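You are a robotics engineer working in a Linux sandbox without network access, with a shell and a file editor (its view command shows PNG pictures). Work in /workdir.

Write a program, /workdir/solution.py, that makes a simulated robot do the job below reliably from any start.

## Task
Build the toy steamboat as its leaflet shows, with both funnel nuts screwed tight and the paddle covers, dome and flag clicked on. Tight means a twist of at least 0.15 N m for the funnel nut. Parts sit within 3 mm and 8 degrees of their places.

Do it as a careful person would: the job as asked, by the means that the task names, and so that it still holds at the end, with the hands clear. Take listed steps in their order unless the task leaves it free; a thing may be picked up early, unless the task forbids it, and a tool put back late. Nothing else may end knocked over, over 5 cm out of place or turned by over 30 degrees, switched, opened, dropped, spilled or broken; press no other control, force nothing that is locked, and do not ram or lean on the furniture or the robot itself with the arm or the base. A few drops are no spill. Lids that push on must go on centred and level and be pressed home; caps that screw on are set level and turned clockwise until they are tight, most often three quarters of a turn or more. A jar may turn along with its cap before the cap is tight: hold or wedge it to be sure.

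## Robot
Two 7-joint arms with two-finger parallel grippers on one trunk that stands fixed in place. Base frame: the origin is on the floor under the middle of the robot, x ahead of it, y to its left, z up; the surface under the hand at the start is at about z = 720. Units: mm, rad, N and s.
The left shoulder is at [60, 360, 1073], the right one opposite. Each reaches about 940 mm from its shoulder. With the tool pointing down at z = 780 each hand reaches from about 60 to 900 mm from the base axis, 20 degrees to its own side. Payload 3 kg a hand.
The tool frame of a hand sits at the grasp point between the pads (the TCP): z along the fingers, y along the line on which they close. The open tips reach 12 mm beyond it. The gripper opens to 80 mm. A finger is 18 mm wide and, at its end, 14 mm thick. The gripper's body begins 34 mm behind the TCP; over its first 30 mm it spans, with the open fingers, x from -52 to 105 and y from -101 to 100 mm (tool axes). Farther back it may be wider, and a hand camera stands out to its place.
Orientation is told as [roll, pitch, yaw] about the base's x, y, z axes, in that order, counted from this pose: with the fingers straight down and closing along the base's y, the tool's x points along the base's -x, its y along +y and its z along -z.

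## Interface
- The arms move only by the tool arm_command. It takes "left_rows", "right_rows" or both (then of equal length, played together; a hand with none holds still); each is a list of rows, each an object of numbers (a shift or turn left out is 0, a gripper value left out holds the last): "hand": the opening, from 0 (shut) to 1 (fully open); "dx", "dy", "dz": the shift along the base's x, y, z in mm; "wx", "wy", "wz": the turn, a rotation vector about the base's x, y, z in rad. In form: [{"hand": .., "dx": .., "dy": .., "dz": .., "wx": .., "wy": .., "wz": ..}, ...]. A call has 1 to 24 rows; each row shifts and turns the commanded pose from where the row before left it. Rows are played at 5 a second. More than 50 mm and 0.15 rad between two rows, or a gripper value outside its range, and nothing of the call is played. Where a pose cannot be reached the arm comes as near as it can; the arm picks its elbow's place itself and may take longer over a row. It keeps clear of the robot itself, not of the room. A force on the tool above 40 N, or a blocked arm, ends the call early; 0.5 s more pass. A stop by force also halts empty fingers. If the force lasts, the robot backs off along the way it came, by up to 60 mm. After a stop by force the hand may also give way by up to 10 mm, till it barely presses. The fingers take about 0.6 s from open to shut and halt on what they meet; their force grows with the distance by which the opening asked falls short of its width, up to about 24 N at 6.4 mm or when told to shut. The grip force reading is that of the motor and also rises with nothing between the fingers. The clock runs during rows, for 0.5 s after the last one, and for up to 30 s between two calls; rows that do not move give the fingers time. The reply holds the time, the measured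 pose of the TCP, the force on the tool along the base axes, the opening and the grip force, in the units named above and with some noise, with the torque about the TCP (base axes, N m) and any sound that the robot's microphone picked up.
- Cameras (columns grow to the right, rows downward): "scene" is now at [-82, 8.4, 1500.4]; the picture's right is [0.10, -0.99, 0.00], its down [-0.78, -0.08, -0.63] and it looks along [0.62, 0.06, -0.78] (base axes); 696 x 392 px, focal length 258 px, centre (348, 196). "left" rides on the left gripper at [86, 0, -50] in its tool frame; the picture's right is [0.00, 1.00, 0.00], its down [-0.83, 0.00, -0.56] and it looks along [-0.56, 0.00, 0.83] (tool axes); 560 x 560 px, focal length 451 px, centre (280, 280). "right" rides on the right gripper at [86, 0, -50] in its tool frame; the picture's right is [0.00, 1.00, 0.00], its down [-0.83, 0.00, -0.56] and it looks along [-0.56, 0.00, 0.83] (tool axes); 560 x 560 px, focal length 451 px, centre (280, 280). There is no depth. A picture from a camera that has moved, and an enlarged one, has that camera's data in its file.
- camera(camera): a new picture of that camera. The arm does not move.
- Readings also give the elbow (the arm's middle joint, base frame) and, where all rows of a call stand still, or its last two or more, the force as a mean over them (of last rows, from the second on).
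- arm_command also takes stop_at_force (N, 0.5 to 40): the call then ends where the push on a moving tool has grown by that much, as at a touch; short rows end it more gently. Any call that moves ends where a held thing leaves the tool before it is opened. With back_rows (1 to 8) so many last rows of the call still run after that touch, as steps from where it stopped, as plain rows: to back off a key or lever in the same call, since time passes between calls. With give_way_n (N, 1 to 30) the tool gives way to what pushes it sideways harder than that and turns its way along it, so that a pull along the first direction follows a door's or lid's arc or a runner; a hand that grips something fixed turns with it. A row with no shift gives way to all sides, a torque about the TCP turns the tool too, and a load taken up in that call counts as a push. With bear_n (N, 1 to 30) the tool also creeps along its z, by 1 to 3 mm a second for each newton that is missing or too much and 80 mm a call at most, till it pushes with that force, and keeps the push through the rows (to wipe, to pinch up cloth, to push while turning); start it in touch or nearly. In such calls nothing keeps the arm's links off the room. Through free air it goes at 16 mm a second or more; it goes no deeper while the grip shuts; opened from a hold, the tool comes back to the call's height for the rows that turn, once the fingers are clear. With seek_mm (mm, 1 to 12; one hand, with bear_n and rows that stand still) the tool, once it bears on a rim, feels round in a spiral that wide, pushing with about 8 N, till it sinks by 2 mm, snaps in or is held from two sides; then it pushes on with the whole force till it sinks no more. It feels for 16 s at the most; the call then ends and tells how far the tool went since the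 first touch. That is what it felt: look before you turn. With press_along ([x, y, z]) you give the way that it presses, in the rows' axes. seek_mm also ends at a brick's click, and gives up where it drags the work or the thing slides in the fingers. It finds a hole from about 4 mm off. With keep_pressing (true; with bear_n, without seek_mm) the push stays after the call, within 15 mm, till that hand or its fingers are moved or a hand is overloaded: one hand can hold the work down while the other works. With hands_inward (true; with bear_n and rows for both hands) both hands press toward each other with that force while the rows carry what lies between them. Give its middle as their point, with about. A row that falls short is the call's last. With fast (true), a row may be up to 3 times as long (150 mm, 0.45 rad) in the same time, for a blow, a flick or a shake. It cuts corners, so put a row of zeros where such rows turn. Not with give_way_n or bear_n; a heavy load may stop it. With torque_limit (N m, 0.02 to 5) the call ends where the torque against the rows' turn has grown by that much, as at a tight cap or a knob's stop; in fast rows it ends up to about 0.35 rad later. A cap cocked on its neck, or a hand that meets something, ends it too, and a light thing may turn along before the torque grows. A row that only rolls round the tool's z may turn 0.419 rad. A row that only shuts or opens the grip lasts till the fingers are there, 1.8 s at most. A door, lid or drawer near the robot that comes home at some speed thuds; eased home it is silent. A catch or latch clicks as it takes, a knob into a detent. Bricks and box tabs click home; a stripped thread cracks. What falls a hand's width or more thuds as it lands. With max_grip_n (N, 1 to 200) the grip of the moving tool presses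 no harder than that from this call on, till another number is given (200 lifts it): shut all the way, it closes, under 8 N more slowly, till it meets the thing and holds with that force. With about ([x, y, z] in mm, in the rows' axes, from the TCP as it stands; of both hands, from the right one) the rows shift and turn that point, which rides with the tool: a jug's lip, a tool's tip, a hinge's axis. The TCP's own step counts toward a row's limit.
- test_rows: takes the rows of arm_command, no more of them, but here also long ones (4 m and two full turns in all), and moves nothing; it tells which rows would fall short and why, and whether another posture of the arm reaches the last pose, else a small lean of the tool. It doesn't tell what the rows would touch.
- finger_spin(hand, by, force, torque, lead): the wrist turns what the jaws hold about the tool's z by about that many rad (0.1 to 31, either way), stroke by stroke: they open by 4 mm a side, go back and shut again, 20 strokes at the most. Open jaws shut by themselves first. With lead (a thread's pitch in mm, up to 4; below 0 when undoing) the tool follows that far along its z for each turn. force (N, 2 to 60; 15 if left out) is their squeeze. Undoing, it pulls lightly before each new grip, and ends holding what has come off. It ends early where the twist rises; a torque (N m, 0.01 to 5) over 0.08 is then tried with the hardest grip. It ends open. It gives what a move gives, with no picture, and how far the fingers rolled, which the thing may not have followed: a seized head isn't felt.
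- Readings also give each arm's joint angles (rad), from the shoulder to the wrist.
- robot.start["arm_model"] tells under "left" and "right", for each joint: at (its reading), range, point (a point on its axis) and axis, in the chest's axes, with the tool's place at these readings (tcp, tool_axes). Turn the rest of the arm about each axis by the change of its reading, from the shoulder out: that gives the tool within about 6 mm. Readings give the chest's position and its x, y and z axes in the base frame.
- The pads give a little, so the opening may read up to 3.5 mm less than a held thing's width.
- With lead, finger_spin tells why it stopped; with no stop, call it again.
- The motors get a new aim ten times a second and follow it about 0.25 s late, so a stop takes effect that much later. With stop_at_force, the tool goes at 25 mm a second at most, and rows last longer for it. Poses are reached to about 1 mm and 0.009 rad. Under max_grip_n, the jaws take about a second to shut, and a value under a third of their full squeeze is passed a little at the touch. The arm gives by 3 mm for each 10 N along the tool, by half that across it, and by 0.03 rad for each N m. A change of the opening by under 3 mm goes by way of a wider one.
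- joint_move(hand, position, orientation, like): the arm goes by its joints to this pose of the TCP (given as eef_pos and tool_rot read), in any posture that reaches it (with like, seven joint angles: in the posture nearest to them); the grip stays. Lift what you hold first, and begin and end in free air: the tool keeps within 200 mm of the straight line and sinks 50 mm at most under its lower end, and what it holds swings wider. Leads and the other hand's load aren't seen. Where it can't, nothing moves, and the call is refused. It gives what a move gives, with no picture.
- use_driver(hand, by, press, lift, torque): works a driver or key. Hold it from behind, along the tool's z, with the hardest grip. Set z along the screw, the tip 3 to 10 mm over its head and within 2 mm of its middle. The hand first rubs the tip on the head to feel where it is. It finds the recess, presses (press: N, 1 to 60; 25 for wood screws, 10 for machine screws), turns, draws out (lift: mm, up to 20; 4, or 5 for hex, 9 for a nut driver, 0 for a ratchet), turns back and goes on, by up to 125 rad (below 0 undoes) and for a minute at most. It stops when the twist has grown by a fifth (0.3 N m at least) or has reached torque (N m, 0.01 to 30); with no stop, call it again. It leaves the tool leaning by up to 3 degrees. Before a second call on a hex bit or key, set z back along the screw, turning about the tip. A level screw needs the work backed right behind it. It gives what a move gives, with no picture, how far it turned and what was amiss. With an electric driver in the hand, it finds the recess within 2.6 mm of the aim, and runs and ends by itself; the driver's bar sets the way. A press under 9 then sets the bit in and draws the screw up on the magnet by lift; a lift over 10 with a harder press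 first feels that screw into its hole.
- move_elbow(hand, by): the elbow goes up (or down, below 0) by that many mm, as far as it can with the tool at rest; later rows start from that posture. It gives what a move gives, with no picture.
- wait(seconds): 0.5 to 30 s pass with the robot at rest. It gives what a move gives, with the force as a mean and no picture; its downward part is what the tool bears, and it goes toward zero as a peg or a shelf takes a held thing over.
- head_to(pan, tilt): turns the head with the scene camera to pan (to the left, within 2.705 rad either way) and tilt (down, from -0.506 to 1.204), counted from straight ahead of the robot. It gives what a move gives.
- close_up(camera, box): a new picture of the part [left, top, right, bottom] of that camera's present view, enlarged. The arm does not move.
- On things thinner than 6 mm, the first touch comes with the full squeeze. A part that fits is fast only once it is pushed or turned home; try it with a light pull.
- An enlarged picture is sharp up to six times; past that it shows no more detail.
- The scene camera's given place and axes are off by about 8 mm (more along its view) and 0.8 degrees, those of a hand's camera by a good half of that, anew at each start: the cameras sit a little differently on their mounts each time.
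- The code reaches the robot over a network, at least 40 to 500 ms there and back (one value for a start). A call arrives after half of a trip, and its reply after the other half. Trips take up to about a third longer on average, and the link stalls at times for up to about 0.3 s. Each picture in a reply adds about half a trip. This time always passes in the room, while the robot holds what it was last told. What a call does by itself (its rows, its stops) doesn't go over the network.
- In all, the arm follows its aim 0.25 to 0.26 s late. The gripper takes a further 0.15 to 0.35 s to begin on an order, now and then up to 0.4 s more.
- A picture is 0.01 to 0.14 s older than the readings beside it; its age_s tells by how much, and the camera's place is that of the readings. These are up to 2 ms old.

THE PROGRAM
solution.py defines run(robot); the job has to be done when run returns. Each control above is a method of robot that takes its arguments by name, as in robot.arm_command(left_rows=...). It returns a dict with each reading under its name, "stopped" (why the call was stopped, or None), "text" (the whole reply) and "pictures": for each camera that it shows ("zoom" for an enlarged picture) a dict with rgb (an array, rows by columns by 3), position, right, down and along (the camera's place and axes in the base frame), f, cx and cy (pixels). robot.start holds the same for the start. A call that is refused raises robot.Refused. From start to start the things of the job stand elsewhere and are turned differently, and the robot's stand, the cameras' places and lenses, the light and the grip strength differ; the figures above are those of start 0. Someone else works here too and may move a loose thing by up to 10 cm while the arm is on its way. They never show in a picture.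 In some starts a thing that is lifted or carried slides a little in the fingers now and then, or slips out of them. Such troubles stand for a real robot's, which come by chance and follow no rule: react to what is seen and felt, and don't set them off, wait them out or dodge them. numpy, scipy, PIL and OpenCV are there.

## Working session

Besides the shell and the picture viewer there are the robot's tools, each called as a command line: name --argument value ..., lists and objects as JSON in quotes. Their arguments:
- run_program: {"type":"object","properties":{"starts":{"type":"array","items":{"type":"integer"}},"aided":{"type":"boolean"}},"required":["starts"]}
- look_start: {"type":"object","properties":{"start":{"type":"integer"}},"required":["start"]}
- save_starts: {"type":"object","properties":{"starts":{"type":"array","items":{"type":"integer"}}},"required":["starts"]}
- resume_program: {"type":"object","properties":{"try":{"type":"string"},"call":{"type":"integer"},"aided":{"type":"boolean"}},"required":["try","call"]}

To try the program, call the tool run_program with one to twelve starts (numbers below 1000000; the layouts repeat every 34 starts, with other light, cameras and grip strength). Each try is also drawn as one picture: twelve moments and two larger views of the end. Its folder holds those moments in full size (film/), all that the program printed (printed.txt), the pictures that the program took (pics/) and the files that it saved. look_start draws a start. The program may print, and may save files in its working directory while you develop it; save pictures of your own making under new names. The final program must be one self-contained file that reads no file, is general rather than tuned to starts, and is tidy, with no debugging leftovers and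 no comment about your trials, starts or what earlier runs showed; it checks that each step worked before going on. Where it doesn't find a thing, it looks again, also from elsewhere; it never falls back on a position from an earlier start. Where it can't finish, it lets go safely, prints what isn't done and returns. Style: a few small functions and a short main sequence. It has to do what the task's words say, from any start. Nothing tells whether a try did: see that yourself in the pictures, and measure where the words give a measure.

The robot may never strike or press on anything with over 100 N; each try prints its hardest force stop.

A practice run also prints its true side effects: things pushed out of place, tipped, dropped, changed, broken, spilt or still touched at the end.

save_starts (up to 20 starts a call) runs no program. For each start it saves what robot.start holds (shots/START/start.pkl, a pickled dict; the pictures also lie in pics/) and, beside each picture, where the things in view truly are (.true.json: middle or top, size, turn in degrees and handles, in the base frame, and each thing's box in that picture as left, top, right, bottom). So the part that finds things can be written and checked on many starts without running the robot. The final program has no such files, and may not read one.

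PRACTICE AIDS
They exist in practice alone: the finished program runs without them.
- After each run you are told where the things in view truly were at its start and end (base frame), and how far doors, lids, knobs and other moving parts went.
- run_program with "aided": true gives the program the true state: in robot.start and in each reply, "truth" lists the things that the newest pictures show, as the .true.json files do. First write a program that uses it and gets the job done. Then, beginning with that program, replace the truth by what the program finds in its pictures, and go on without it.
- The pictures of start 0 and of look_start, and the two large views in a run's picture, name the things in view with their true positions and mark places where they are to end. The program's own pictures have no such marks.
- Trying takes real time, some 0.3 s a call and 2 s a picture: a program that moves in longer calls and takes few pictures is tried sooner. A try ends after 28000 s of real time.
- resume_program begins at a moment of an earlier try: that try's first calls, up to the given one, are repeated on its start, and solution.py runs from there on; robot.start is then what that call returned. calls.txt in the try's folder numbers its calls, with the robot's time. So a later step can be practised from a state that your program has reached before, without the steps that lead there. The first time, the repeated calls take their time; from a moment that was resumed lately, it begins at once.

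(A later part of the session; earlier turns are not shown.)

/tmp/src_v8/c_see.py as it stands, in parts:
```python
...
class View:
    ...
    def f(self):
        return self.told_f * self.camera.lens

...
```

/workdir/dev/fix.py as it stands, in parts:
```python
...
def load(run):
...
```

run_program --starts '[176,171,173,174,177,179,182,187,200,202,203,210]'

```text
start 176: the program ran to its end; ended at 1217 s after 729 calls; force stops 0; side effects: none; picture: runs/032_start176/film.png
truly, at the start (base frame, mm): ballast weight middle [354.0, -176.0, 734.0], turned 87.0 degrees; steamboat cabin middle [495.0, 65.0, 743.0], turned -88.0 degrees; cabin roof middle [411.0, 60.0, 741.0], turned -90.0 degrees; steamboat funnel middle [434.0, 398.0, 737.0], turned 119.0 degrees; paddle wheel middle [500.0, 306.0, 759.0], turned -90.0 degrees; steamboat funnel middle [500.0, 398.0, 737.0], turned -13.0 degrees; paddle wheel middle [420.0, 306.0, 759.0], turned -90.0 degrees; steamboat wheelhouse middle [385.0, 240.0, 753.0], turned -173.0 degrees; steamboat mast middle [680.0, -190.0, 768.0], turned -90.0 degrees; orange lifebuoy middle [462.0, -314.0, 725.0], turned -180.0 degrees; white lifebuoy middle [490.0, -115.0, 734.0], turned -90.0 degrees; purple lifebuoy middle [402.0, -306.0, 725.0], turned 63.0 degrees; duck captain middle [791.0, -224.0, 741.0], turned 105.0 degrees; funnel nut middle [508.0, 205.0, 736.0], turned -157.0 degrees; paddle cover middle [574.0, 360.0, 739.0], turned 98.0 degrees; funnel nut middle [639.0, -202.0, 736.0], turned -124.0 degrees
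truly, at the end (base frame, mm): steamboat cabin middle [627.0, 93.0, 779.0], turned -90.0 degrees; cabin roof middle [627.0, 93.0, 797.0], turned -90.0 degrees; steamboat funnel middle [628.0, 65.0, 818.0], turned 120.0 degrees; steamboat funnel middle [627.0, 122.0, 818.0], turned -13.0 degrees; steamboat wheelhouse middle [627.0, 11.0, 789.0], turned -173.0 degrees; steamboat mast middle [629.0, -80.0, 804.0], turned -90.0 degrees; orange lifebuoy middle [627.0, 176.0, 770.0], turned -90.0 degrees; white lifebuoy middle [626.0, 175.0, 781.0], turned -14.0 degrees; purple lifebuoy middle [628.0, 176.0, 792.0], turned -131.0 degrees; duck captain middle [628.0, -39.0, 786.0], turned -89.0 degrees; funnel nut middle [627.0, 122.0, 841.0], turned -176.0 degrees; paddle cover middle [561.0, 93.0, 777.0], turned 90.0 degrees; funnel nut middle [628.0, 64.0, 841.0], turned -141.0 degrees; paddle cover middle [693.0, 94.0, 777.0], turned -89.0 degrees; wheelhouse dome middle [627.0, 11.0, 816.0], turned 30.0 degrees; steamboat flag middle [629.0, -68.0, 843.0], turned -90.0 degrees
the ballast is not where it was seen
The steamboat is built.

start 171: the program ran to its end; ended at 1173 s after 688 calls; force stops 0; side effects: none; picture: runs/032_start171/film.png
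truly, at the start (base frame, mm): ballast weight middle [624.0, -136.0, 740.0], turned 21.0 degrees; steamboat cabin middle [445.0, 65.0, 743.0], turned -88.0 degrees; cabin roof middle [361.0, 60.0, 741.0], turned -90.0 degrees; steamboat funnel middle [413.0, 171.0, 746.0], turned -30.0 degrees; paddle wheel middle [450.0, 306.0, 759.0], turned -90.0 degrees; steamboat funnel middle [316.0, 191.0, 737.0], turned 13.0 degrees; paddle wheel middle [370.0, 306.0, 759.0], turned -90.0 degrees; steamboat wheelhouse middle [550.0, 405.0, 744.0], turned -83.0 degrees; steamboat mast middle [630.0, -190.0, 768.0], turned -90.0 degrees; orange lifebuoy middle [517.0, -236.0, 732.0], turned 67.0 degrees; white lifebuoy middle [448.0, -49.0, 734.0], turned -138.0 degrees; purple lifebuoy middle [399.0, -110.0, 734.0], turned 90.0 degrees; duck captain middle [693.0, -229.0, 741.0], turned 105.0 degrees; funnel nut middle [313.0, -93.0, 727.0], turned -161.0 degrees; paddle cover middle [540.0, 295.0, 741.0], turned -86.0 degrees; funnel nut middle [448.0, -315.0, 727.0], turned 44.0 degrees
truly, at the end (base frame, mm): ballast weight middle [578.0, 94.0, 776.0], turned 38.0 degrees; steamboat cabin middle [578.0, 94.0, 779.0], turned -89.0 degrees; cabin roof middle [578.0, 94.0, 797.0], turned -89.0 degrees; steamboat funnel middle [578.0, 123.0, 818.0], turned -29.0 degrees; steamboat funnel middle [578.0, 65.0, 818.0], turned 14.0 degrees; steamboat wheelhouse middle [580.0, 11.0, 789.0], turned -129.0 degrees; steamboat mast middle [580.0, -80.0, 804.0], turned -90.0 degrees; orange lifebuoy middle [577.0, 175.0, 770.0], turned 99.0 degrees; white lifebuoy middle [578.0, 175.0, 781.0], turned -32.0 degrees; purple lifebuoy middle [576.0, 175.0, 792.0], turned 92.0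 degrees; duck captain middle [580.0, -39.0, 786.0], turned -89.0 degrees; funnel nut middle [578.0, 123.0, 841.0], turned -81.0 degrees; paddle cover middle [512.0, 93.0, 777.0], turned -89.0 degrees; funnel nut middle [578.0, 65.0, 841.0], turned 163.0 degrees; paddle cover middle [644.0, 95.0, 777.0], turned 91.0 degrees; wheelhouse dome middle [580.0, 11.0, 816.0], turned -114.0 degrees
The steamboat is built.

start 173: the program ran to its end; ended at 1430 s after 640 calls; force stops 0; side effects: none; picture: runs/032_start173/film.png
truly, at the start (base frame, mm): ballast weight middle [474.0, -339.0, 731.0], turned 48.0 degrees; steamboat cabin middle [495.0, 65.0, 743.0], turned -88.0 degrees; cabin roof middle [411.0, 60.0, 741.0], turned -90.0 degrees; steamboat funnel middle [515.0, 201.0, 746.0], turned 39.0 degrees; paddle wheel middle [500.0, 306.0, 759.0], turned -90.0 degrees; steamboat funnel middle [472.0, 145.0, 746.0], turned -102.0 degrees; paddle wheel middle [420.0, 306.0, 759.0], turned -90.0 degrees; steamboat wheelhouse middle [549.0, 262.0, 753.0], turned 105.0 degrees; steamboat mast middle [680.0, -190.0, 768.0], turned -90.0 degrees; orange lifebuoy middle [510.0, -18.0, 734.0], turned 11.0 degrees; white lifebuoy middle [596.0, -316.0, 725.0], turned -81.0 degrees; purple lifebuoy middle [692.0, -145.0, 734.0], turned -25.0 degrees; duck captain middle [408.0, -214.0, 750.0], turned -174.0 degrees; funnel nut middle [390.0, -128.0, 736.0], turned -48.0 degrees; paddle cover middle [665.0, 264.0, 741.0], turned -40.0 degrees; funnel nut middle [483.0, -260.0, 727.0], turned -59.0 degrees
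truly, at the end (base frame, mm): steamboat cabin middle [627.0, 93.0, 779.0], turned -89.0 degrees; cabin roof middle [627.0, 94.0, 797.0], turned -89.0 degrees; steamboat funnel middle [627.0, 123.0, 818.0], turned 41.0 degrees; steamboat funnel middle [629.0, 65.0, 818.0], turned -102.0 degrees; steamboat wheelhouse middle [630.0, 11.0, 789.0], turned 15.0 degrees; steamboat mast middle [632.0, -79.0, 804.0], turned -91.0 degrees; orange lifebuoy middle [626.0, 175.0, 770.0], turned -141.0 degrees; white lifebuoy middle [626.0, 177.0, 781.0], turned 24.0 degrees; purple lifebuoy middle [627.0, 176.0, 792.0], turned -40.0 degrees; duck captain middle [631.0, -38.0, 786.0], turned -88.0 degrees; funnel nut middle [627.0, 123.0, 841.0], turned -64.0 degrees; paddle cover middle [694.0, 95.0, 777.0], turned -89.0 degrees; funnel nut middle [629.0, 65.0, 841.0], turned -75.0 degrees; paddle cover middle [562.0, 92.0, 777.0], turned 91.0 degrees; wheelhouse dome middle [630.0, 11.0, 816.0], turned 108.0 degrees; steamboat flag middle [632.0, -67.0, 843.0], turned -89.0 degrees
The steamboat is built.

start 174: the program ran to its end; ended at 1176 s after 689 calls; force stops 0; side effects: none; picture: runs/032_start174/film.png
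truly, at the start (base frame, mm): ballast weight middle [402.0, -351.0, 731.0], turned -52.0 degrees; steamboat cabin middle [495.0, 15.0, 743.0], turned -88.0 degrees; cabin roof middle [411.0, 10.0, 741.0], turned -90.0 degrees; steamboat funnel middle [527.0, 359.0, 737.0], turned -80.0 degrees; paddle wheel middle [500.0, 256.0, 759.0], turned -90.0 degrees; steamboat funnel middle [563.0, 248.0, 746.0], turned -179.0 degrees; paddle wheel middle [420.0, 256.0, 759.0], turned -90.0 degrees; steamboat wheelhouse middle [490.0, 145.0, 753.0], turned -90.0 degrees; steamboat mast middle [680.0, -240.0, 768.0], turned -90.0 degrees; orange lifebuoy middle [462.0, -316.0, 725.0], turned -175.0 degrees; white lifebuoy middle [431.0, 120.0, 734.0], turned -72.0 degrees; purple lifebuoy middle [545.0, -369.0, 725.0], turned 92.0 degrees; duck captain middle [513.0, -98.0, 750.0], turned -151.0 degrees; funnel nut middle [484.0, -157.0, 736.0], turned -154.0 degrees; paddle cover middle [411.0, 399.0, 732.0], turned -138.0 degrees; funnel nut middle [455.0, -88.0, 736.0], turned -167.0 degrees
truly, at the end (base frame, mm): steamboat cabin middle [627.0, 46.0, 779.0], turned -89.0 degrees; cabin roof middle [626.0, 45.0, 797.0], turned -90.0 degrees; steamboat funnel middle [627.0, 17.0, 818.0], turned -79.0 degrees; steamboat funnel middle [627.0, 75.0, 818.0], turned 180.0 degrees; steamboat wheelhouse middle [627.0, -37.0, 789.0], turned -91.0 degrees; steamboat mast middle [627.0, -127.0, 804.0], turned -90.0 degrees; orange lifebuoy middle [628.0, 128.0, 770.0], turned -174.0 degrees; white lifebuoy middle [627.0, 128.0, 781.0], turned -72.0 degrees; purple lifebuoy middle [627.0, 127.0, 792.0], turned 107.0 degrees; duck captain middle [627.0, -87.0, 786.0], turned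 -89.0 degrees; funnel nut middle [627.0, 17.0, 841.0], turned 159.0 degrees; paddle cover middle [560.0, 46.0, 777.0], turned 90.0 degrees; funnel nut middle [626.0, 75.0, 841.0], turned 171.0 degrees; paddle cover middle [692.0, 46.0, 777.0], turned 90.0 degrees; wheelhouse dome middle [627.0, -37.0, 816.0], turned 3.0 degrees; steamboat flag middle [627.0, -115.0, 843.0], turned -88.0 degrees
The steamboat is built.

start 177: the program ran to its end; ended at 1394 s after 673 calls; force stops 0; side effects: none; picture: runs/032_start177/film.png
truly, at the start (base frame, mm): ballast weight middle [634.0, -184.0, 731.0], turned -132.0 degrees; steamboat cabin middle [395.0, 65.0, 743.0], turned -88.0 degrees; cabin roof middle [311.0, 60.0, 741.0], turned -90.0 degrees; steamboat funnel middle [466.0, -134.0, 746.0], turned -71.0 degrees; paddle wheel middle [400.0, 306.0, 759.0], turned -90.0 degrees; steamboat funnel middle [292.0, 245.0, 746.0], turned -176.0 degrees; paddle wheel middle [320.0, 306.0, 759.0], turned -90.0 degrees; steamboat wheelhouse middle [346.0, 432.0, 744.0], turned -5.0 degrees; steamboat mast middle [580.0, -190.0, 768.0], turned -90.0 degrees; orange lifebuoy middle [402.0, -179.0, 734.0], turned 123.0 degrees; white lifebuoy middle [315.0, -205.0, 734.0], turned -137.0 degrees; purple lifebuoy middle [433.0, -280.0, 725.0], turned 82.0 degrees; duck captain middle [582.0, -135.0, 750.0], turned -140.0 degrees; funnel nut middle [267.0, 195.0, 732.0], turned 78.0 degrees; paddle cover middle [379.0, 190.0, 741.0], turned 73.0 degrees; funnel nut middle [391.0, -120.0, 736.0], turned -43.0 degrees
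truly, at the end (base frame, mm): ballast weight middle [527.0, 93.0, 776.0], turned -71.0 degrees; steamboat cabin middle [528.0, 94.0, 779.0], turned -89.0 degrees; cabin roof middle [527.0, 94.0, 797.0], turned -89.0 degrees; steamboat funnel middle [528.0, 65.0, 818.0], turned -47.0 degrees; steamboat funnel middle [527.0, 123.0, 818.0], turned -175.0 degrees; steamboat wheelhouse middle [528.0, 10.0, 789.0], turned -94.0 degrees; steamboat mast middle [529.0, -80.0, 804.0], turned -90.0 degrees; orange lifebuoy middle [527.0, 176.0, 770.0], turned 109.0 degrees; white lifebuoy middle [526.0, 176.0, 781.0], turned -47.0 degrees; purple lifebuoy middle [526.0, 176.0, 792.0], turned -172.0 degrees; duck captain middle [529.0, -38.0, 786.0], turned -90.0 degrees; funnel nut middle [527.0, 122.0, 841.0], turned -42.0 degrees; paddle cover middle [593.0, 94.0, 777.0], turned 91.0 degrees; funnel nut middle [528.0, 64.0, 841.0], turned -66.0 degrees; paddle cover middle [461.0, 93.0, 777.0], turned 91.0 degrees; wheelhouse dome middle [528.0, 10.0, 816.0], turned -62.0 degrees
The steamboat is built.

start 179: the program ran to its end; ended at 1183 s after 657 calls; force stops 0; side effects: none; picture: runs/032_start179/film.png
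truly, at the start (base frame, mm): ballast weight middle [531.0, -134.0, 740.0], turned -44.0 degrees; steamboat cabin middle [545.0, 65.0, 743.0], turned -88.0 degrees; cabin roof middle [461.0, 60.0, 741.0], turned -90.0 degrees; steamboat funnel middle [722.0, 260.0, 746.0], turned 28.0 degrees; paddle wheel middle [550.0, 306.0, 759.0], turned -90.0 degrees; steamboat funnel middle [480.0, 425.0, 737.0], turned 69.0 degrees; paddle wheel middle [470.0, 306.0, 759.0], turned -90.0 degrees; steamboat wheelhouse middle [533.0, 245.0, 753.0], turned 89.0 degrees; steamboat mast middle [730.0, -190.0, 768.0], turned -90.0 degrees; orange lifebuoy middle [467.0, -143.0, 734.0], turned 82.0 degrees; white lifebuoy middle [659.0, -302.0, 725.0], turned 176.0 degrees; purple lifebuoy middle [581.0, -265.0, 725.0], turned 29.0 degrees; duck captain middle [535.0, -74.0, 750.0], turned 12.0 degrees; funnel nut middle [465.0, -45.0, 736.0], turned -90.0 degrees; paddle cover middle [632.0, 261.0, 741.0], turned 18.0 degrees; funnel nut middle [414.0, -140.0, 727.0], turned -96.0 degrees
truly, at the end (base frame, mm): steamboat cabin middle [677.0, 94.0, 779.0], turned -91.0 degrees; cabin roof middle [677.0, 94.0, 797.0], turned -91.0 degrees; steamboat funnel middle [677.0, 123.0, 818.0], turned 24.0 degrees; steamboat funnel middle [677.0, 65.0, 818.0], turned 66.0 degrees; steamboat wheelhouse middle [676.0, 12.0, 789.0], turned 89.0 degrees; steamboat mast middle [675.0, -79.0, 804.0], turned -91.0 degrees; orange lifebuoy middle [679.0, 177.0, 770.0], turned 158.0 degrees; white lifebuoy middle [679.0, 176.0, 781.0], turned -139.0 degrees; purple lifebuoy middle [679.0, 176.0, 792.0], turned 14.0 degrees; duck captain middle [676.0, -38.0, 786.0], turned -91.0 degrees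; funnel nut middle [678.0, 123.0, 841.0], turned -110.0 degrees; paddle cover middle [743.0, 93.0, 777.0], turned -90.0 degrees; funnel nut middle [677.0, 65.0, 841.0], turned -11.0 degrees; paddle cover middle [611.0, 95.0, 777.0], turned 89.0 degrees; wheelhouse dome middle [676.0, 12.0, 816.0], turned -162.0 degrees; steamboat flag middle [675.0, -67.0, 843.0], turned -91.0 degrees
the paddle cover could not be picked up
The steamboat is built.

start 182: the program ran to its end; ended at 1223 s after 702 calls; force stops 0; side effects: none; picture: runs/032_start182/film.png
truly, at the start (base frame, mm): ballast weight middle [369.0, 129.0, 736.0], turned 165.0 degrees; steamboat cabin middle [495.0, -35.0, 743.0], turned -88.0 degrees; cabin roof middle [411.0, -40.0, 741.0], turned -90.0 degrees; steamboat funnel middle [598.0, 157.0, 746.0], turned -17.0 degrees; paddle wheel middle [500.0, 206.0, 759.0], turned -90.0 degrees; steamboat funnel middle [551.0, 304.0, 737.0], turned 168.0 degrees; paddle wheel middle [420.0, 206.0, 759.0], turned -90.0 degrees; steamboat wheelhouse middle [482.0, 119.0, 753.0], turned -171.0 degrees; steamboat mast middle [680.0, -290.0, 768.0], turned -90.0 degrees; orange lifebuoy middle [555.0, -285.0, 734.0], turned -90.0 degrees; white lifebuoy middle [494.0, -241.0, 734.0], turned 127.0 degrees; purple lifebuoy middle [499.0, -368.0, 725.0], turned 78.0 degrees; duck captain middle [585.0, -341.0, 741.0], turned -176.0 degrees; funnel nut middle [386.0, -267.0, 736.0], turned -107.0 degrees; paddle cover middle [511.0, 393.0, 732.0], turned -6.0 degrees; funnel nut middle [415.0, -210.0, 736.0], turned -90.0 degrees
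truly, at the end (base frame, mm): steamboat cabin middle [628.0, -4.0, 779.0], turned -90.0 degrees; cabin roof middle [628.0, -4.0, 797.0], turned -90.0 degrees; steamboat funnel middle [628.0, 26.0, 818.0], turned -18.0 degrees; steamboat funnel middle [629.0, -32.0, 818.0], turned 163.0 degrees; steamboat wheelhouse middle [628.0, -86.0, 789.0], turned -170.0 degrees; steamboat mast middle [629.0, -177.0, 804.0], turned -90.0 degrees; orange lifebuoy middle [628.0, 78.0, 770.0], turned -105.0 degrees; white lifebuoy middle [628.0, 79.0, 781.0], turned -88.0 degrees; purple lifebuoy middle [628.0, 80.0, 792.0], turned 59.0 degrees; duck captain middle [628.0, -135.0, 786.0], turned -90.0 degrees; funnel nut middle [628.0, -33.0, 841.0], turned -122.0 degrees; paddle cover middle [562.0, -4.0, 777.0], turned -90.0 degrees; funnel nut middle [628.0, 25.0, 841.0], turned -106.0 degrees; paddle cover middle [694.0, -3.0, 777.0], turned 90.0 degrees; wheelhouse dome middle [628.0, -86.0, 816.0], turned 147.0 degrees; steamboat flag middle [629.0, -165.0, 843.0], turned -90.0 degrees
the left arm did not arrive: stopped in row 2 (left hand): the held thing left the tool; the commanded pose is now the measured one
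the funnel slipped out of the fingers
The steamboat is built.

start 187: the program ran to its end; ended at 1324 s after 711 calls; force stops 0; side effects: none; picture: runs/032_start187/film.png
truly, at the start (base frame, mm): ballast weight middle [401.0, -35.0, 740.0], turned 139.0 degrees; steamboat cabin middle [445.0, 65.0, 743.0], turned -88.0 degrees; cabin roof middle [361.0, 60.0, 741.0], turned -90.0 degrees; steamboat funnel middle [462.0, -30.0, 746.0], turned -121.0 degrees; paddle wheel middle [450.0, 306.0, 759.0], turned -90.0 degrees; steamboat funnel middle [403.0, 427.0, 737.0], turned -98.0 degrees; paddle wheel middle [370.0, 306.0, 759.0], turned -90.0 degrees; steamboat wheelhouse middle [452.0, 168.0, 753.0], turned -37.0 degrees; steamboat mast middle [630.0, -190.0, 768.0], turned -90.0 degrees; orange lifebuoy middle [504.0, -299.0, 725.0], turned 92.0 degrees; white lifebuoy middle [384.0, -167.0, 734.0], turned 86.0 degrees; purple lifebuoy middle [439.0, -157.0, 734.0], turned -44.0 degrees; duck captain middle [339.0, -115.0, 750.0], turned -46.0 degrees; funnel nut middle [497.0, -157.0, 736.0], turned 137.0 degrees; paddle cover middle [577.0, 290.0, 741.0], turned -19.0 degrees; funnel nut middle [387.0, 213.0, 736.0], turned 46.0 degrees
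truly, at the end (base frame, mm): steamboat cabin middle [578.0, 93.0, 779.0], turned -89.0 degrees; cabin roof middle [578.0, 94.0, 797.0], turned -89.0 degrees; steamboat funnel middle [577.0, 122.0, 818.0], turned -114.0 degrees; steamboat funnel middle [577.0, 64.0, 818.0], turned -97.0 degrees; steamboat wheelhouse middle [578.0, 11.0, 789.0], turned -21.0 degrees; steamboat mast middle [579.0, -79.0, 804.0], turned -90.0 degrees; orange lifebuoy middle [577.0, 176.0, 770.0], turned -164.0 degrees; white lifebuoy middle [577.0, 176.0, 781.0], turned -169.0 degrees; purple lifebuoy middle [577.0, 176.0, 792.0], turned -47.0 degrees; duck captain middle [579.0, -39.0, 786.0], turned -90.0 degrees; funnel nut middle [578.0, 65.0, 841.0], turned 115.0 degrees; paddle cover middle [643.0, 94.0, 777.0], turned -89.0 degrees; funnel nut middle [577.0, 123.0, 841.0], turned 28.0 degrees; paddle cover middle [511.0, 93.0, 777.0], turned -89.0 degrees; wheelhouse dome middle [578.0, 11.0, 816.0], turned -22.0 degrees; steamboat flag middle [579.0, -67.0, 843.0], turned -91.0 degrees
the right arm did not arrive: stopped in row 8 (right hand): the held thing left the tool; the commanded pose is now the measured one
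the funnel slipped out of the fingers
The steamboat is built.

start 200: the program ran to its end; ended at 1202 s after 765 calls; force stops 0; side effects: none; picture: runs/032_start200/film.png
truly, at the start (base frame, mm): ballast weight middle [374.0, -70.0, 740.0], turned -40.0 degrees; steamboat cabin middle [445.0, 115.0, 743.0], turned -88.0 degrees; cabin roof middle [361.0, 110.0, 741.0], turned -90.0 degrees; steamboat funnel middle [318.0, 380.0, 737.0], turned -150.0 degrees; paddle wheel middle [450.0, 356.0, 759.0], turned -90.0 degrees; steamboat funnel middle [472.0, 440.0, 737.0], turned -114.0 degrees; paddle wheel middle [370.0, 356.0, 759.0], turned -90.0 degrees; steamboat wheelhouse middle [374.0, 248.0, 753.0], turned 74.0 degrees; steamboat mast middle [630.0, -140.0, 768.0], turned -90.0 degrees; orange lifebuoy middle [522.0, -162.0, 734.0], turned 106.0 degrees; white lifebuoy middle [477.0, -108.0, 734.0], turned -79.0 degrees; purple lifebuoy middle [410.0, 17.0, 734.0], turned -162.0 degrees; duck captain middle [723.0, -165.0, 741.0], turned -118.0 degrees; funnel nut middle [373.0, -260.0, 727.0], turned -167.0 degrees; paddle cover middle [556.0, 496.0, 732.0], turned -110.0 degrees; funnel nut middle [310.0, -165.0, 727.0], turned 1.0 degrees
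truly, at the end (base frame, mm): steamboat cabin middle [577.0, 144.0, 779.0], turned -90.0 degrees; cabin roof middle [577.0, 144.0, 797.0], turned -90.0 degrees; steamboat funnel middle [577.0, 115.0, 818.0], turned -1.0 degrees; steamboat funnel middle [577.0, 173.0, 818.0], turned -114.0 degrees; steamboat wheelhouse middle [578.0, 61.0, 789.0], turned 75.0 degrees; steamboat mast middle [578.0, -29.0, 804.0], turned -90.0 degrees; orange lifebuoy middle [577.0, 227.0, 770.0], turned -179.0 degrees; white lifebuoy middle [578.0, 227.0, 781.0], turned 70.0 degrees; purple lifebuoy middle [577.0, 227.0, 792.0], turned -12.0 degrees; duck captain middle [577.0, 13.0, 786.0], turned -91.0 degrees; funnel nut middle [577.0, 115.0, 841.0], turned 173.0 degrees; paddle cover middle [511.0, 144.0, 777.0], turned -90.0 degrees; funnel nut middle [577.0, 173.0, 841.0], turned -15.0 degrees; paddle cover middle [643.0, 144.0, 777.0], turned -90.0 degrees; wheelhouse dome middle [578.0, 61.0, 816.0], turned -126.0 degrees; steamboat flag middle [578.0, -17.0, 843.0], turned -90.0 degrees
the cabin could not be picked up
no hand gets over the funnel
The steamboat is built.

start 202: the program ran to its end; ended at 1309 s after 671 calls; force stops 0; side effects: none; picture: runs/032_start202/film.png
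truly, at the start (base frame, mm): ballast weight middle [497.0, -241.0, 740.0], turned -156.0 degrees; steamboat cabin middle [495.0, 15.0, 743.0], turned -88.0 degrees; cabin roof middle [411.0, 10.0, 741.0], turned -90.0 degrees; steamboat funnel middle [652.0, 258.0, 746.0], turned -171.0 degrees; paddle wheel middle [500.0, 256.0, 759.0], turned -90.0 degrees; steamboat funnel middle [612.0, 325.0, 731.0], turned -171.0 degrees; paddle wheel middle [420.0, 256.0, 759.0], turned -90.0 degrees; steamboat wheelhouse middle [490.0, 145.0, 753.0], turned -90.0 degrees; steamboat mast middle [680.0, -240.0, 768.0], turned -90.0 degrees; orange lifebuoy middle [504.0, -393.0, 725.0], turned 104.0 degrees; white lifebuoy middle [805.0, -263.0, 725.0], turned -20.0 degrees; purple lifebuoy middle [572.0, -346.0, 725.0], turned -150.0 degrees; duck captain middle [514.0, -180.0, 750.0], turned -170.0 degrees; funnel nut middle [394.0, -338.0, 727.0], turned 162.0 degrees; paddle cover middle [594.0, 209.0, 741.0], turned -3.0 degrees; funnel nut middle [517.0, -80.0, 736.0], turned -91.0 degrees
truly, at the end (base frame, mm): steamboat cabin middle [628.0, 44.0, 779.0], turned -91.0 degrees; cabin roof middle [628.0, 44.0, 797.0], turned -91.0 degrees; steamboat funnel middle [629.0, 72.0, 818.0], turned -168.0 degrees; steamboat funnel middle [628.0, 15.0, 818.0], turned 124.0 degrees; steamboat wheelhouse middle [627.0, -40.0, 789.0], turned -90.0 degrees; steamboat mast middle [625.0, -130.0, 804.0], turned -90.0 degrees; white lifebuoy middle [629.0, 125.0, 781.0], turned -35.0 degrees; purple lifebuoy middle [629.0, 125.0, 792.0], turned -135.0 degrees; duck captain middle [626.0, -88.0, 786.0], turned -91.0 degrees; funnel nut middle [628.0, 14.0, 841.0], turned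 138.0 degrees; paddle cover middle [694.0, 42.0, 777.0], turned -91.0 degrees; funnel nut middle [628.0, 72.0, 841.0], turned -109.0 degrees; paddle cover middle [562.0, 44.0, 777.0], turned 90.0 degrees; wheelhouse dome middle [627.0, -40.0, 816.0], turned 141.0 degrees; steamboat flag middle [625.0, -118.0, 843.0], turned -90.0 degrees
The steamboat is built.

start 203: the program ran to its end; ended at 1150 s after 671 calls; force stops 0; side effects: none; picture: runs/032_start203/film.png
truly, at the start (base frame, mm): ballast weight middle [472.0, -146.0, 740.0], turned 82.0 degrees; steamboat cabin middle [495.0, -35.0, 743.0], turned -88.0 degrees; cabin roof middle [411.0, -40.0, 741.0], turned -90.0 degrees; steamboat funnel middle [398.0, -120.0, 746.0], turned 82.0 degrees; paddle wheel middle [500.0, 206.0, 759.0], turned -90.0 degrees; steamboat funnel middle [455.0, 66.0, 746.0], turned -9.0 degrees; paddle wheel middle [420.0, 206.0, 759.0], turned -90.0 degrees; steamboat wheelhouse middle [551.0, 203.0, 753.0], turned -7.0 degrees; steamboat mast middle [680.0, -290.0, 768.0], turned -90.0 degrees; orange lifebuoy middle [775.0, -319.0, 725.0], turned -9.0 degrees; white lifebuoy middle [372.0, -307.0, 731.0], turned 46.0 degrees; purple lifebuoy middle [568.0, -249.0, 734.0], turned 62.0 degrees; duck captain middle [477.0, -233.0, 750.0], turned -36.0 degrees; funnel nut middle [563.0, -370.0, 727.0], turned 70.0 degrees; paddle cover middle [528.0, 307.0, 732.0], turned -59.0 degrees; funnel nut middle [487.0, -398.0, 727.0], turned -47.0 degrees
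truly, at the end (base frame, mm): steamboat cabin middle [628.0, -7.0, 779.0], turned -90.0 degrees; cabin roof middle [628.0, -7.0, 797.0], turned -90.0 degrees; steamboat funnel middle [628.0, -36.0, 818.0], turned 82.0 degrees; steamboat funnel middle [628.0, 22.0, 818.0], turned -9.0 degrees; steamboat wheelhouse middle [628.0, -89.0, 789.0], turned -67.0 degrees; steamboat mast middle [627.0, -180.0, 804.0], turned -90.0 degrees; orange lifebuoy middle [627.0, 75.0, 770.0], turned -24.0 degrees; white lifebuoy middle [628.0, 76.0, 781.0], turned -77.0 degrees; purple lifebuoy middle [629.0, 75.0, 792.0], turned 106.0 degrees; duck captain middle [627.0, -139.0, 786.0], turned -90.0 degrees; funnel nut middle [628.0, 22.0, 841.0], turned 54.0 degrees; paddle cover middle [562.0, -7.0, 777.0], turned -90.0 degrees; funnel nut middle [628.0, -36.0, 841.0], turned -67.0 degrees; paddle cover middle [694.0, -7.0, 777.0], turned 90.0 degrees; wheelhouse dome middle [628.0, -89.0, 816.0], turned -70.0 degrees; steamboat flag middle [626.0, -168.0, 843.0], turned -88.0 degrees
The steamboat is built.

start 210: the program ran to its end; ended at 1248 s after 775 calls; force stops 0; side effects: none; picture: runs/032_start210/film.png
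truly, at the start (base frame, mm): ballast weight middle [354.0, -176.0, 734.0], turned 87.0 degrees; steamboat cabin middle [495.0, 65.0, 743.0], turned -88.0 degrees; cabin roof middle [411.0, 60.0, 741.0], turned -90.0 degrees; steamboat funnel middle [434.0, 398.0, 737.0], turned 119.0 degrees; paddle wheel middle [500.0, 306.0, 759.0], turned -90.0 degrees; steamboat funnel middle [500.0, 397.0, 737.0], turned -13.0 degrees; paddle wheel middle [420.0, 306.0, 759.0], turned -90.0 degrees; steamboat wheelhouse middle [385.0, 240.0, 753.0], turned -173.0 degrees; steamboat mast middle [680.0, -190.0, 768.0], turned -90.0 degrees; orange lifebuoy middle [462.0, -314.0, 725.0], turned -180.0 degrees; white lifebuoy middle [490.0, -115.0, 734.0], turned -90.0 degrees; purple lifebuoy middle [402.0, -306.0, 725.0], turned 63.0 degrees; duck captain middle [791.0, -224.0, 741.0], turned 105.0 degrees; funnel nut middle [508.0, 205.0, 736.0], turned -157.0 degrees; paddle cover middle [574.0, 360.0, 739.0], turned 98.0 degrees; funnel nut middle [639.0, -202.0, 736.0], turned -124.0 degrees
truly, at the end (base frame, mm): steamboat cabin middle [627.0, 94.0, 779.0], turned -90.0 degrees; cabin roof middle [627.0, 94.0, 797.0], turned -90.0 degrees; steamboat funnel middle [627.0, 66.0, 818.0], turned 117.0 degrees; steamboat funnel middle [626.0, 123.0, 818.0], turned -14.0 degrees; steamboat wheelhouse middle [627.0, 12.0, 789.0], turned -173.0 degrees; steamboat mast middle [627.0, -78.0, 804.0], turned -91.0 degrees; orange lifebuoy middle [627.0, 177.0, 770.0], turned -164.0 degrees; white lifebuoy middle [628.0, 177.0, 781.0], turned 135.0 degrees; purple lifebuoy middle [627.0, 177.0, 792.0], turned -131.0 degrees; duck captain middle [627.0, -37.0, 786.0], turned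 -90.0 degrees; funnel nut middle [627.0, 124.0, 841.0], turned -175.0 degrees; paddle cover middle [561.0, 94.0, 777.0], turned 90.0 degrees; funnel nut middle [627.0, 66.0, 841.0], turned -143.0 degrees; paddle cover middle [693.0, 95.0, 777.0], turned -89.0 degrees; wheelhouse dome middle [627.0, 12.0, 816.0], turned 30.0 degrees; steamboat flag middle [628.0, -66.0, 843.0], turned -95.0 degrees
the ballast is not where it was seen
the ballast slipped out of the fingers
the left arm did not arrive: stopped in row 8 (left hand): the held thing left the tool; the commanded pose is now the measured one
the roof slipped out of the fingers
The steamboat is built.
```

```bash
cd /workdir; cat dev/seat.sh; python - <<'E'
import glob,cv2,numpy as np
ims=[]
for r in sorted(glob.glob('runs/032_*')):
    fs=sorted(glob.glob(r+'/pics/*.png'),key=lambda f:int(f.split('/')[-1].split('_')[0]))
    im=cv2.imread(fs[-3])[0:470,30:530]; cv2.putText(im,r[14:],(5,25),0,.9,(0,255,255),2); ims.append(im)
M=np.vstack([np.hstack(ims[i:i+4]) for i in (0,4,8)]); cv2.imwrite('m.png',cv2.resize(M,None,fx=.8,fy=.8,interpolation=cv2.INTER_AREA))
E
for r in runs/032_*; do echo $r $(grep -c finger_spin $r/calls.txt); done; grep -n finger_spin runs/032_start210/calls.txt | cut -c1-300
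```

```text
#!/bin/bash
# seat.sh RUN SEAT [all]
awk -v a="== seat $2 " -v b="== seat $(($2+1)) " 'index($0,a){p=1} index($0,b){p=0} p' /workdir/runs/$1/log.txt | { [ -n "$3" ] && cat || grep -v -E "^   #|^ hull"; } | sed -E 's/ q\[[^]]*\]//; s/ [0-9.]+s$//; s/-0\.0/0/g; s/\.[0-9]([] ])/\1/g' | cut -c1-${W:-135}
runs/032_start171 6
runs/032_start173 6
runs/032_start174 6
runs/032_start176 6
runs/032_start177 6
runs/032_start179 6
runs/032_start182 6
runs/032_start187 6
runs/032_start200 6
runs/032_start202 6
runs/032_start203 6
runs/032_start210 6
455:455 615.9 s finger_spin
456:456 680.6 s finger_spin
457:457 706.4 s finger_spin
491:491 813.8 s finger_spin
492:492 877.2 s finger_spin
493:493 902.5 s finger_spin
```

View /workdir/m.png

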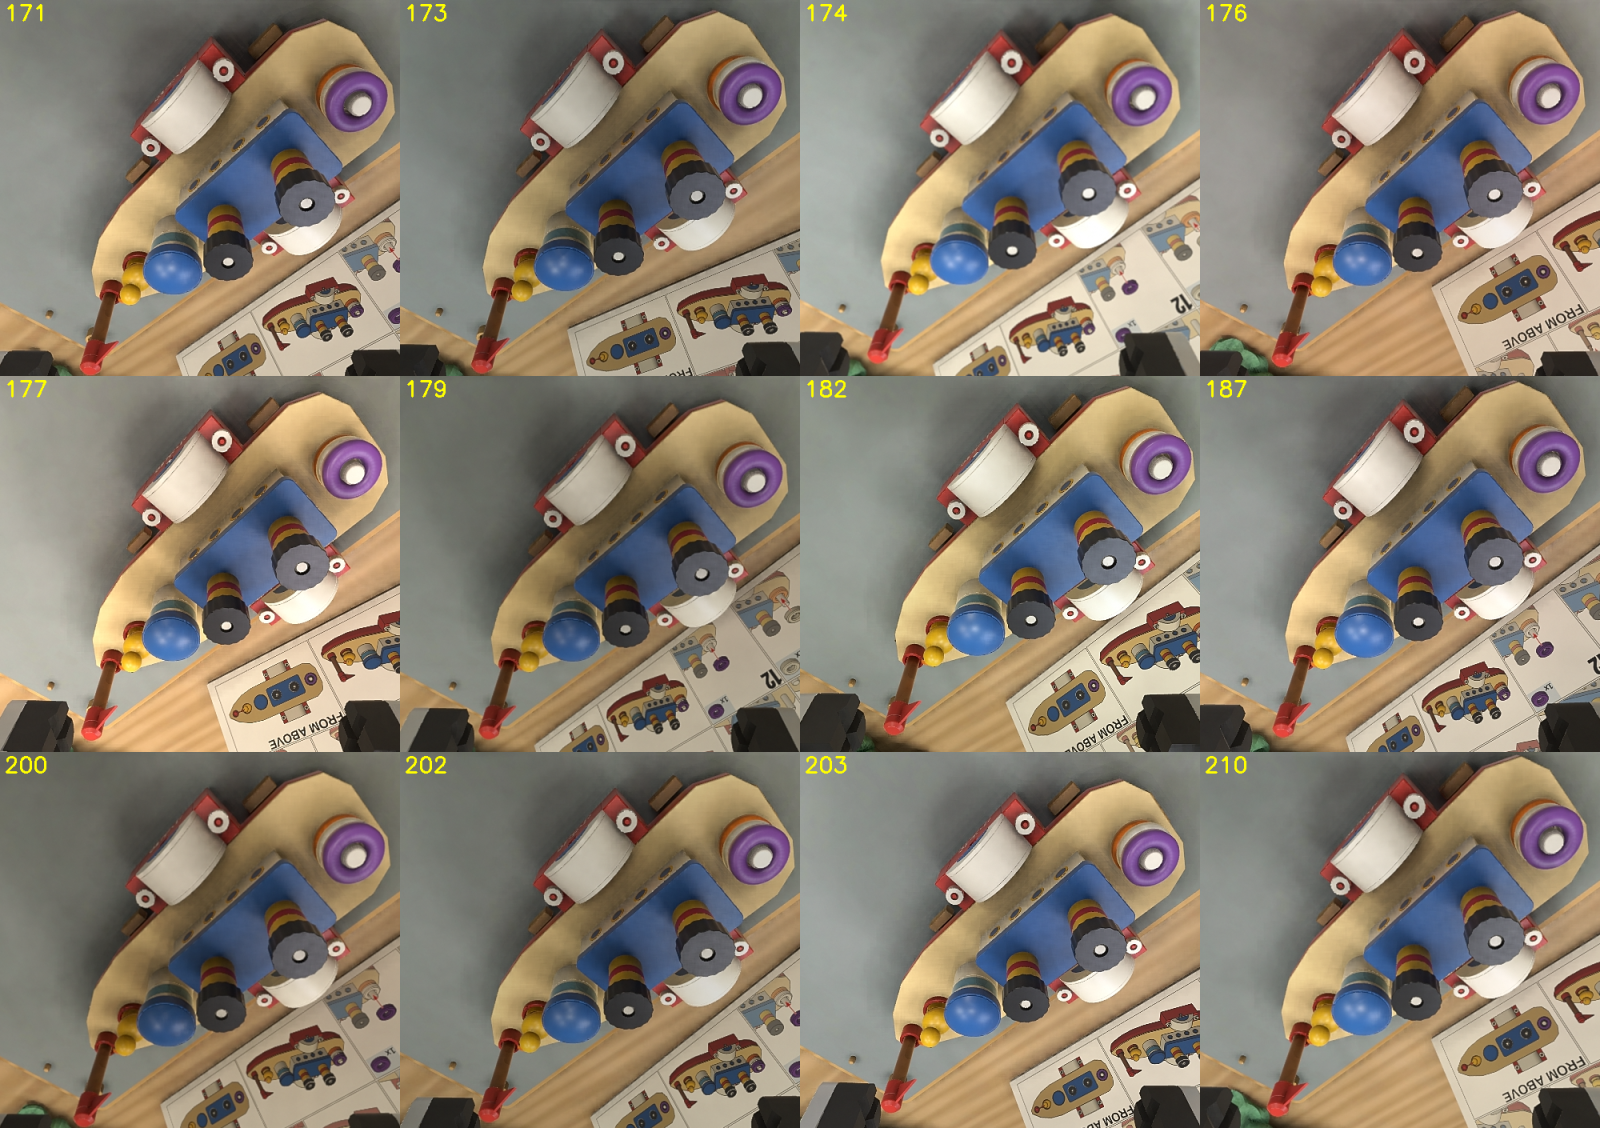

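```bash
cd /workdir; grep -n "def screw" -A14 src/*.py | head -50; grep -n "^SEATS" -A8 src/*.py; python - <<'E'
import glob,cv2,json,numpy as np
H={176:(627,93),171:(578,94),173:(627,93),174:(627,46),177:(528,94),179:(677,94),182:(628,-4),187:(578,93),200:(577,144),202:(628,44),203:(628,-7),210:(627,94)}
ims=[]
for r in sorted(glob.glob('runs/032_*')):
    n=int(r[14:]); fs=sorted(glob.glob(r+'/pics/*.png'),key=lambda f:int(f.split('/')[-1].split('_')[0]))
    fs=[f for f in fs[3:] if 'left' in f or 'right' in f]
    def hit(f):
        j=json.load(open(f[:-4]+'.json')); p,a=np.array(j['position']),np.array(j['along']); return (p+a*(765-p[2])/a[2])[:2]-H[n]
    hs=np.array([hit(f) for f in fs]); on=(abs(hs[:,0])<100)&(abs(hs[:,1])<70)
    W=np.array([[-128,212],[-208,212]]); near=[[i for i in range(8,len(fs)//2) if np.linalg.norm(hs[i]-w)<22] for w in W]
    k=max(x[0] for x in near)
    while not on[k]: k+=1
    while on[k+1]: k+=1
    im=cv2.imread(fs[k]); cv2.putText(im,r[14:]+' '+fs[k].split('/')[-1],(5,25),0,.9,(0,255,255),2); ims.append(im)
M=np.vstack([np.hstack(ims[i:i+4]) for i in (0,4,8)]); cv2.imwrite('m.png',cv2.resize(M,None,fx=.7,fy=.7,interpolation=cv2.INTER_AREA))
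E
```

```text
src/d_arm.py:151:    def screw(self):
src/d_arm.py-152-        """Turns what the jaws hold clockwise for a while; returns whether it has come tight."""
src/d_arm.py-153-        stopped = self.note(self.robot.finger_spin(hand=self.side, by=25, force=20, torque=0.25, lead=1.8))
src/d_arm.py-154-        return "torque" in (stopped or "")
src/d_arm.py-155-
src/d_arm.py-156-
--
src/f_job.py:403:    def screw(self, seat):
src/f_job.py-404-        """Turns the held nut down its stud; returns whether it came tight."""
src/f_job.py-405-        tight = any(self.busy.screw() for _ in range(6))
src/f_job.py-406-        self.grasp = inv(self.at(seat)) @ self.busy.T
src/f_job.py-407-        return tight
src/f_job.py-408-
src/f_job.py-409-    def let_go(self):
src/f_job.py-410-        """Opens the jaws and draws the hand back gently."""
src/f_job.py-411-        arm, part, self.held = self.busy, self.held, None
src/f_job.py-412-        part.T = arm.T @ inv(self.grasp)
src/f_job.py-413-        arm.grip(jaws(arm.T, self.width, self.cloud(part)))
src/f_job.py-414-        arm.feel(arm.T @ shift(z=20), 6, mm=3)
src/f_job.py-415-        arm.move(arm.T @ shift(z=30))
src/f_job.py-416-
src/f_job.py-417-    def mount(self, seat):
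src/b_kit.py:148:SEATS = [Seat(BALLAST, shift(), 5.5, slide=12),
src/b_kit.py-149-         *[Seat(WHEEL, shift(0, y, -5.8) @ ON_EDGE, 30, slide=4) for y in (66, -66)],
src/b_kit.py-150-         *[Seat(COVER, shift(0, y), 19, fastening="click") for y in (66, -66)],
src/b_kit.py-151-         Seat(CABIN, shift(), 82, slide=20),
src/b_kit.py-152-         Seat(ROOF, shift(z=27.5), 54.5, slide=10),
src/b_kit.py-153-         *[Seat(FUNNEL, shift(x, 0, 35.3), 46.7, slide=10) for x in (-29, 29)],
src/b_kit.py-154-         *[Seat(NUT, shift(x, 0, 68.6), 13.4, fastening="screw") for x in (-29, 29)],
src/b_kit.py-155-         Seat(HOUSE, shift(83), 20, slide=8),
src/b_kit.py-156-         Seat(DUCK, shift(132), 5.5),
```

View /workdir/m.png

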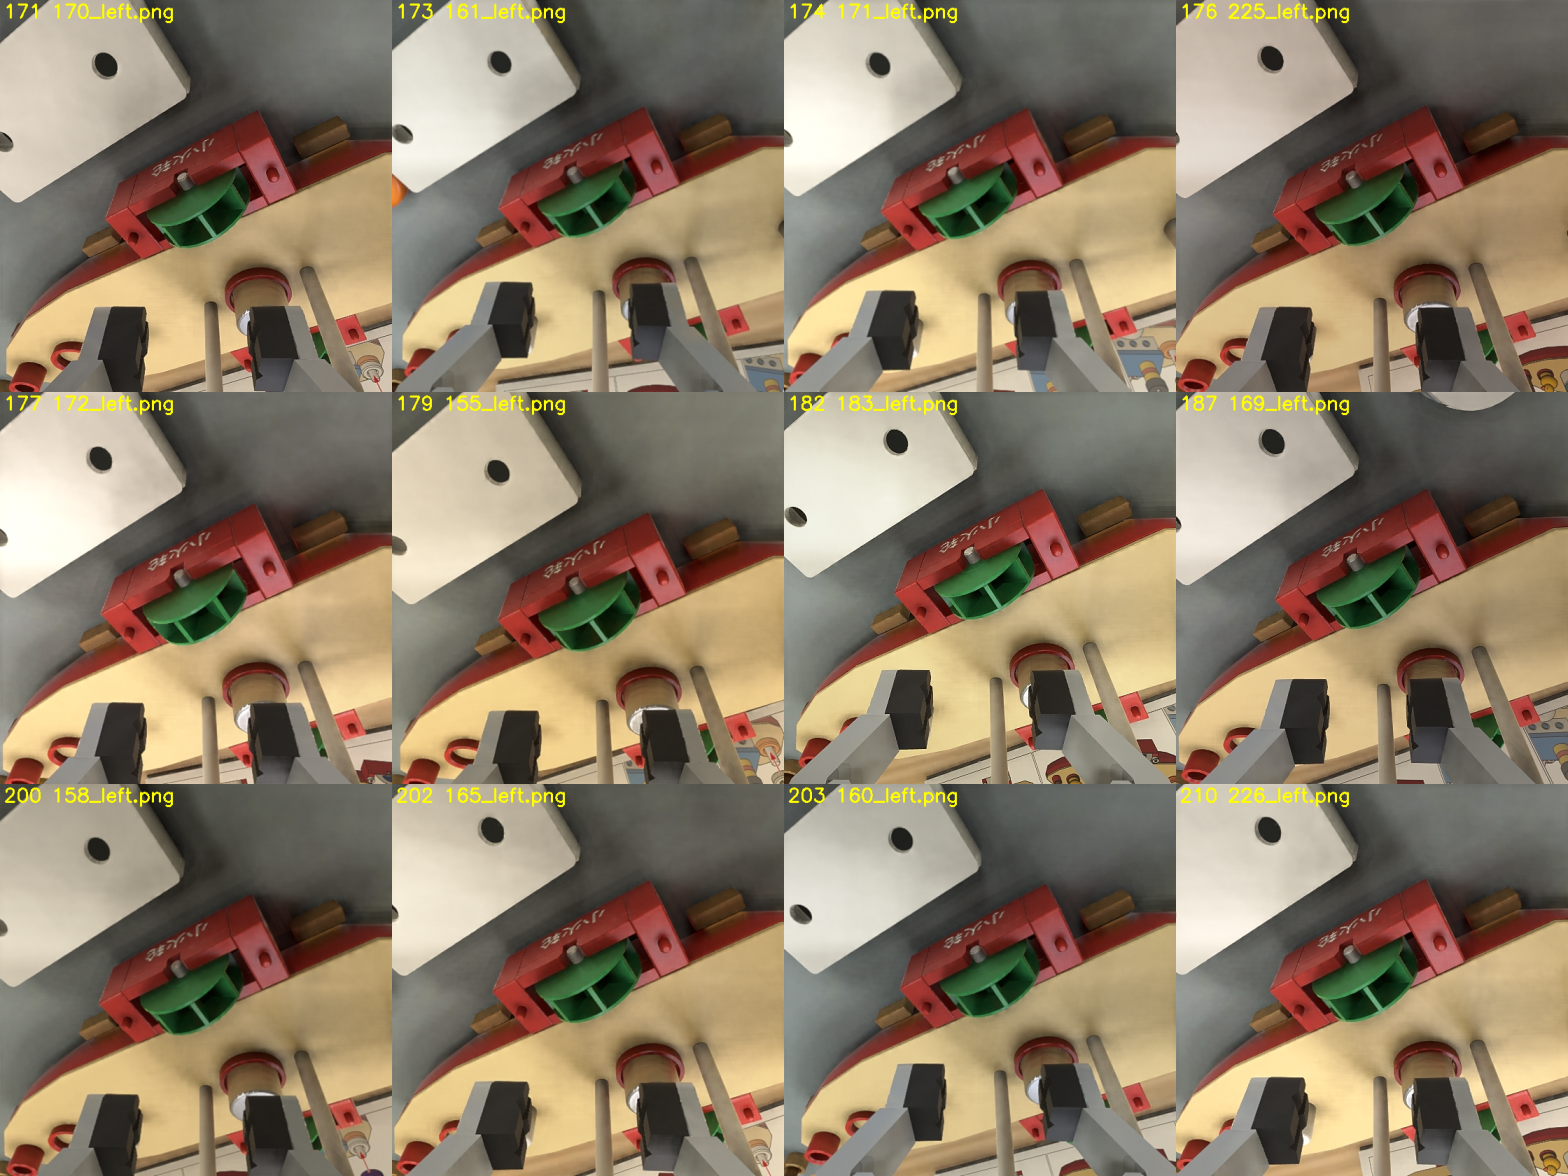

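```bash
cd /workdir; cmp solution.py /tmp/solution_v8.py && echo same; grep -n -E "open\(|imwrite|imread|pickle|truth|aided|print\(|start [0-9]|trial|debug|TODO" solution.py; grep -n -E "^(import|from) " solution.py; awk 'length>120' solution.py | wc -l
```

```text
same
1383:            print(trouble)
1664:    print("Not done: " + ", ".join(left) if left else "The steamboat is built.")
7:from copy import copy
8:from dataclasses import dataclass
9:from functools import cache, cached_property
10:from itertools import chain, cycle, islice, product
12:import cv2
13:import numpy as np
14:from numpy.linalg import inv, norm
15:from scipy.spatial import cKDTree
16:from scipy.spatial.transform import Rotation
0
```

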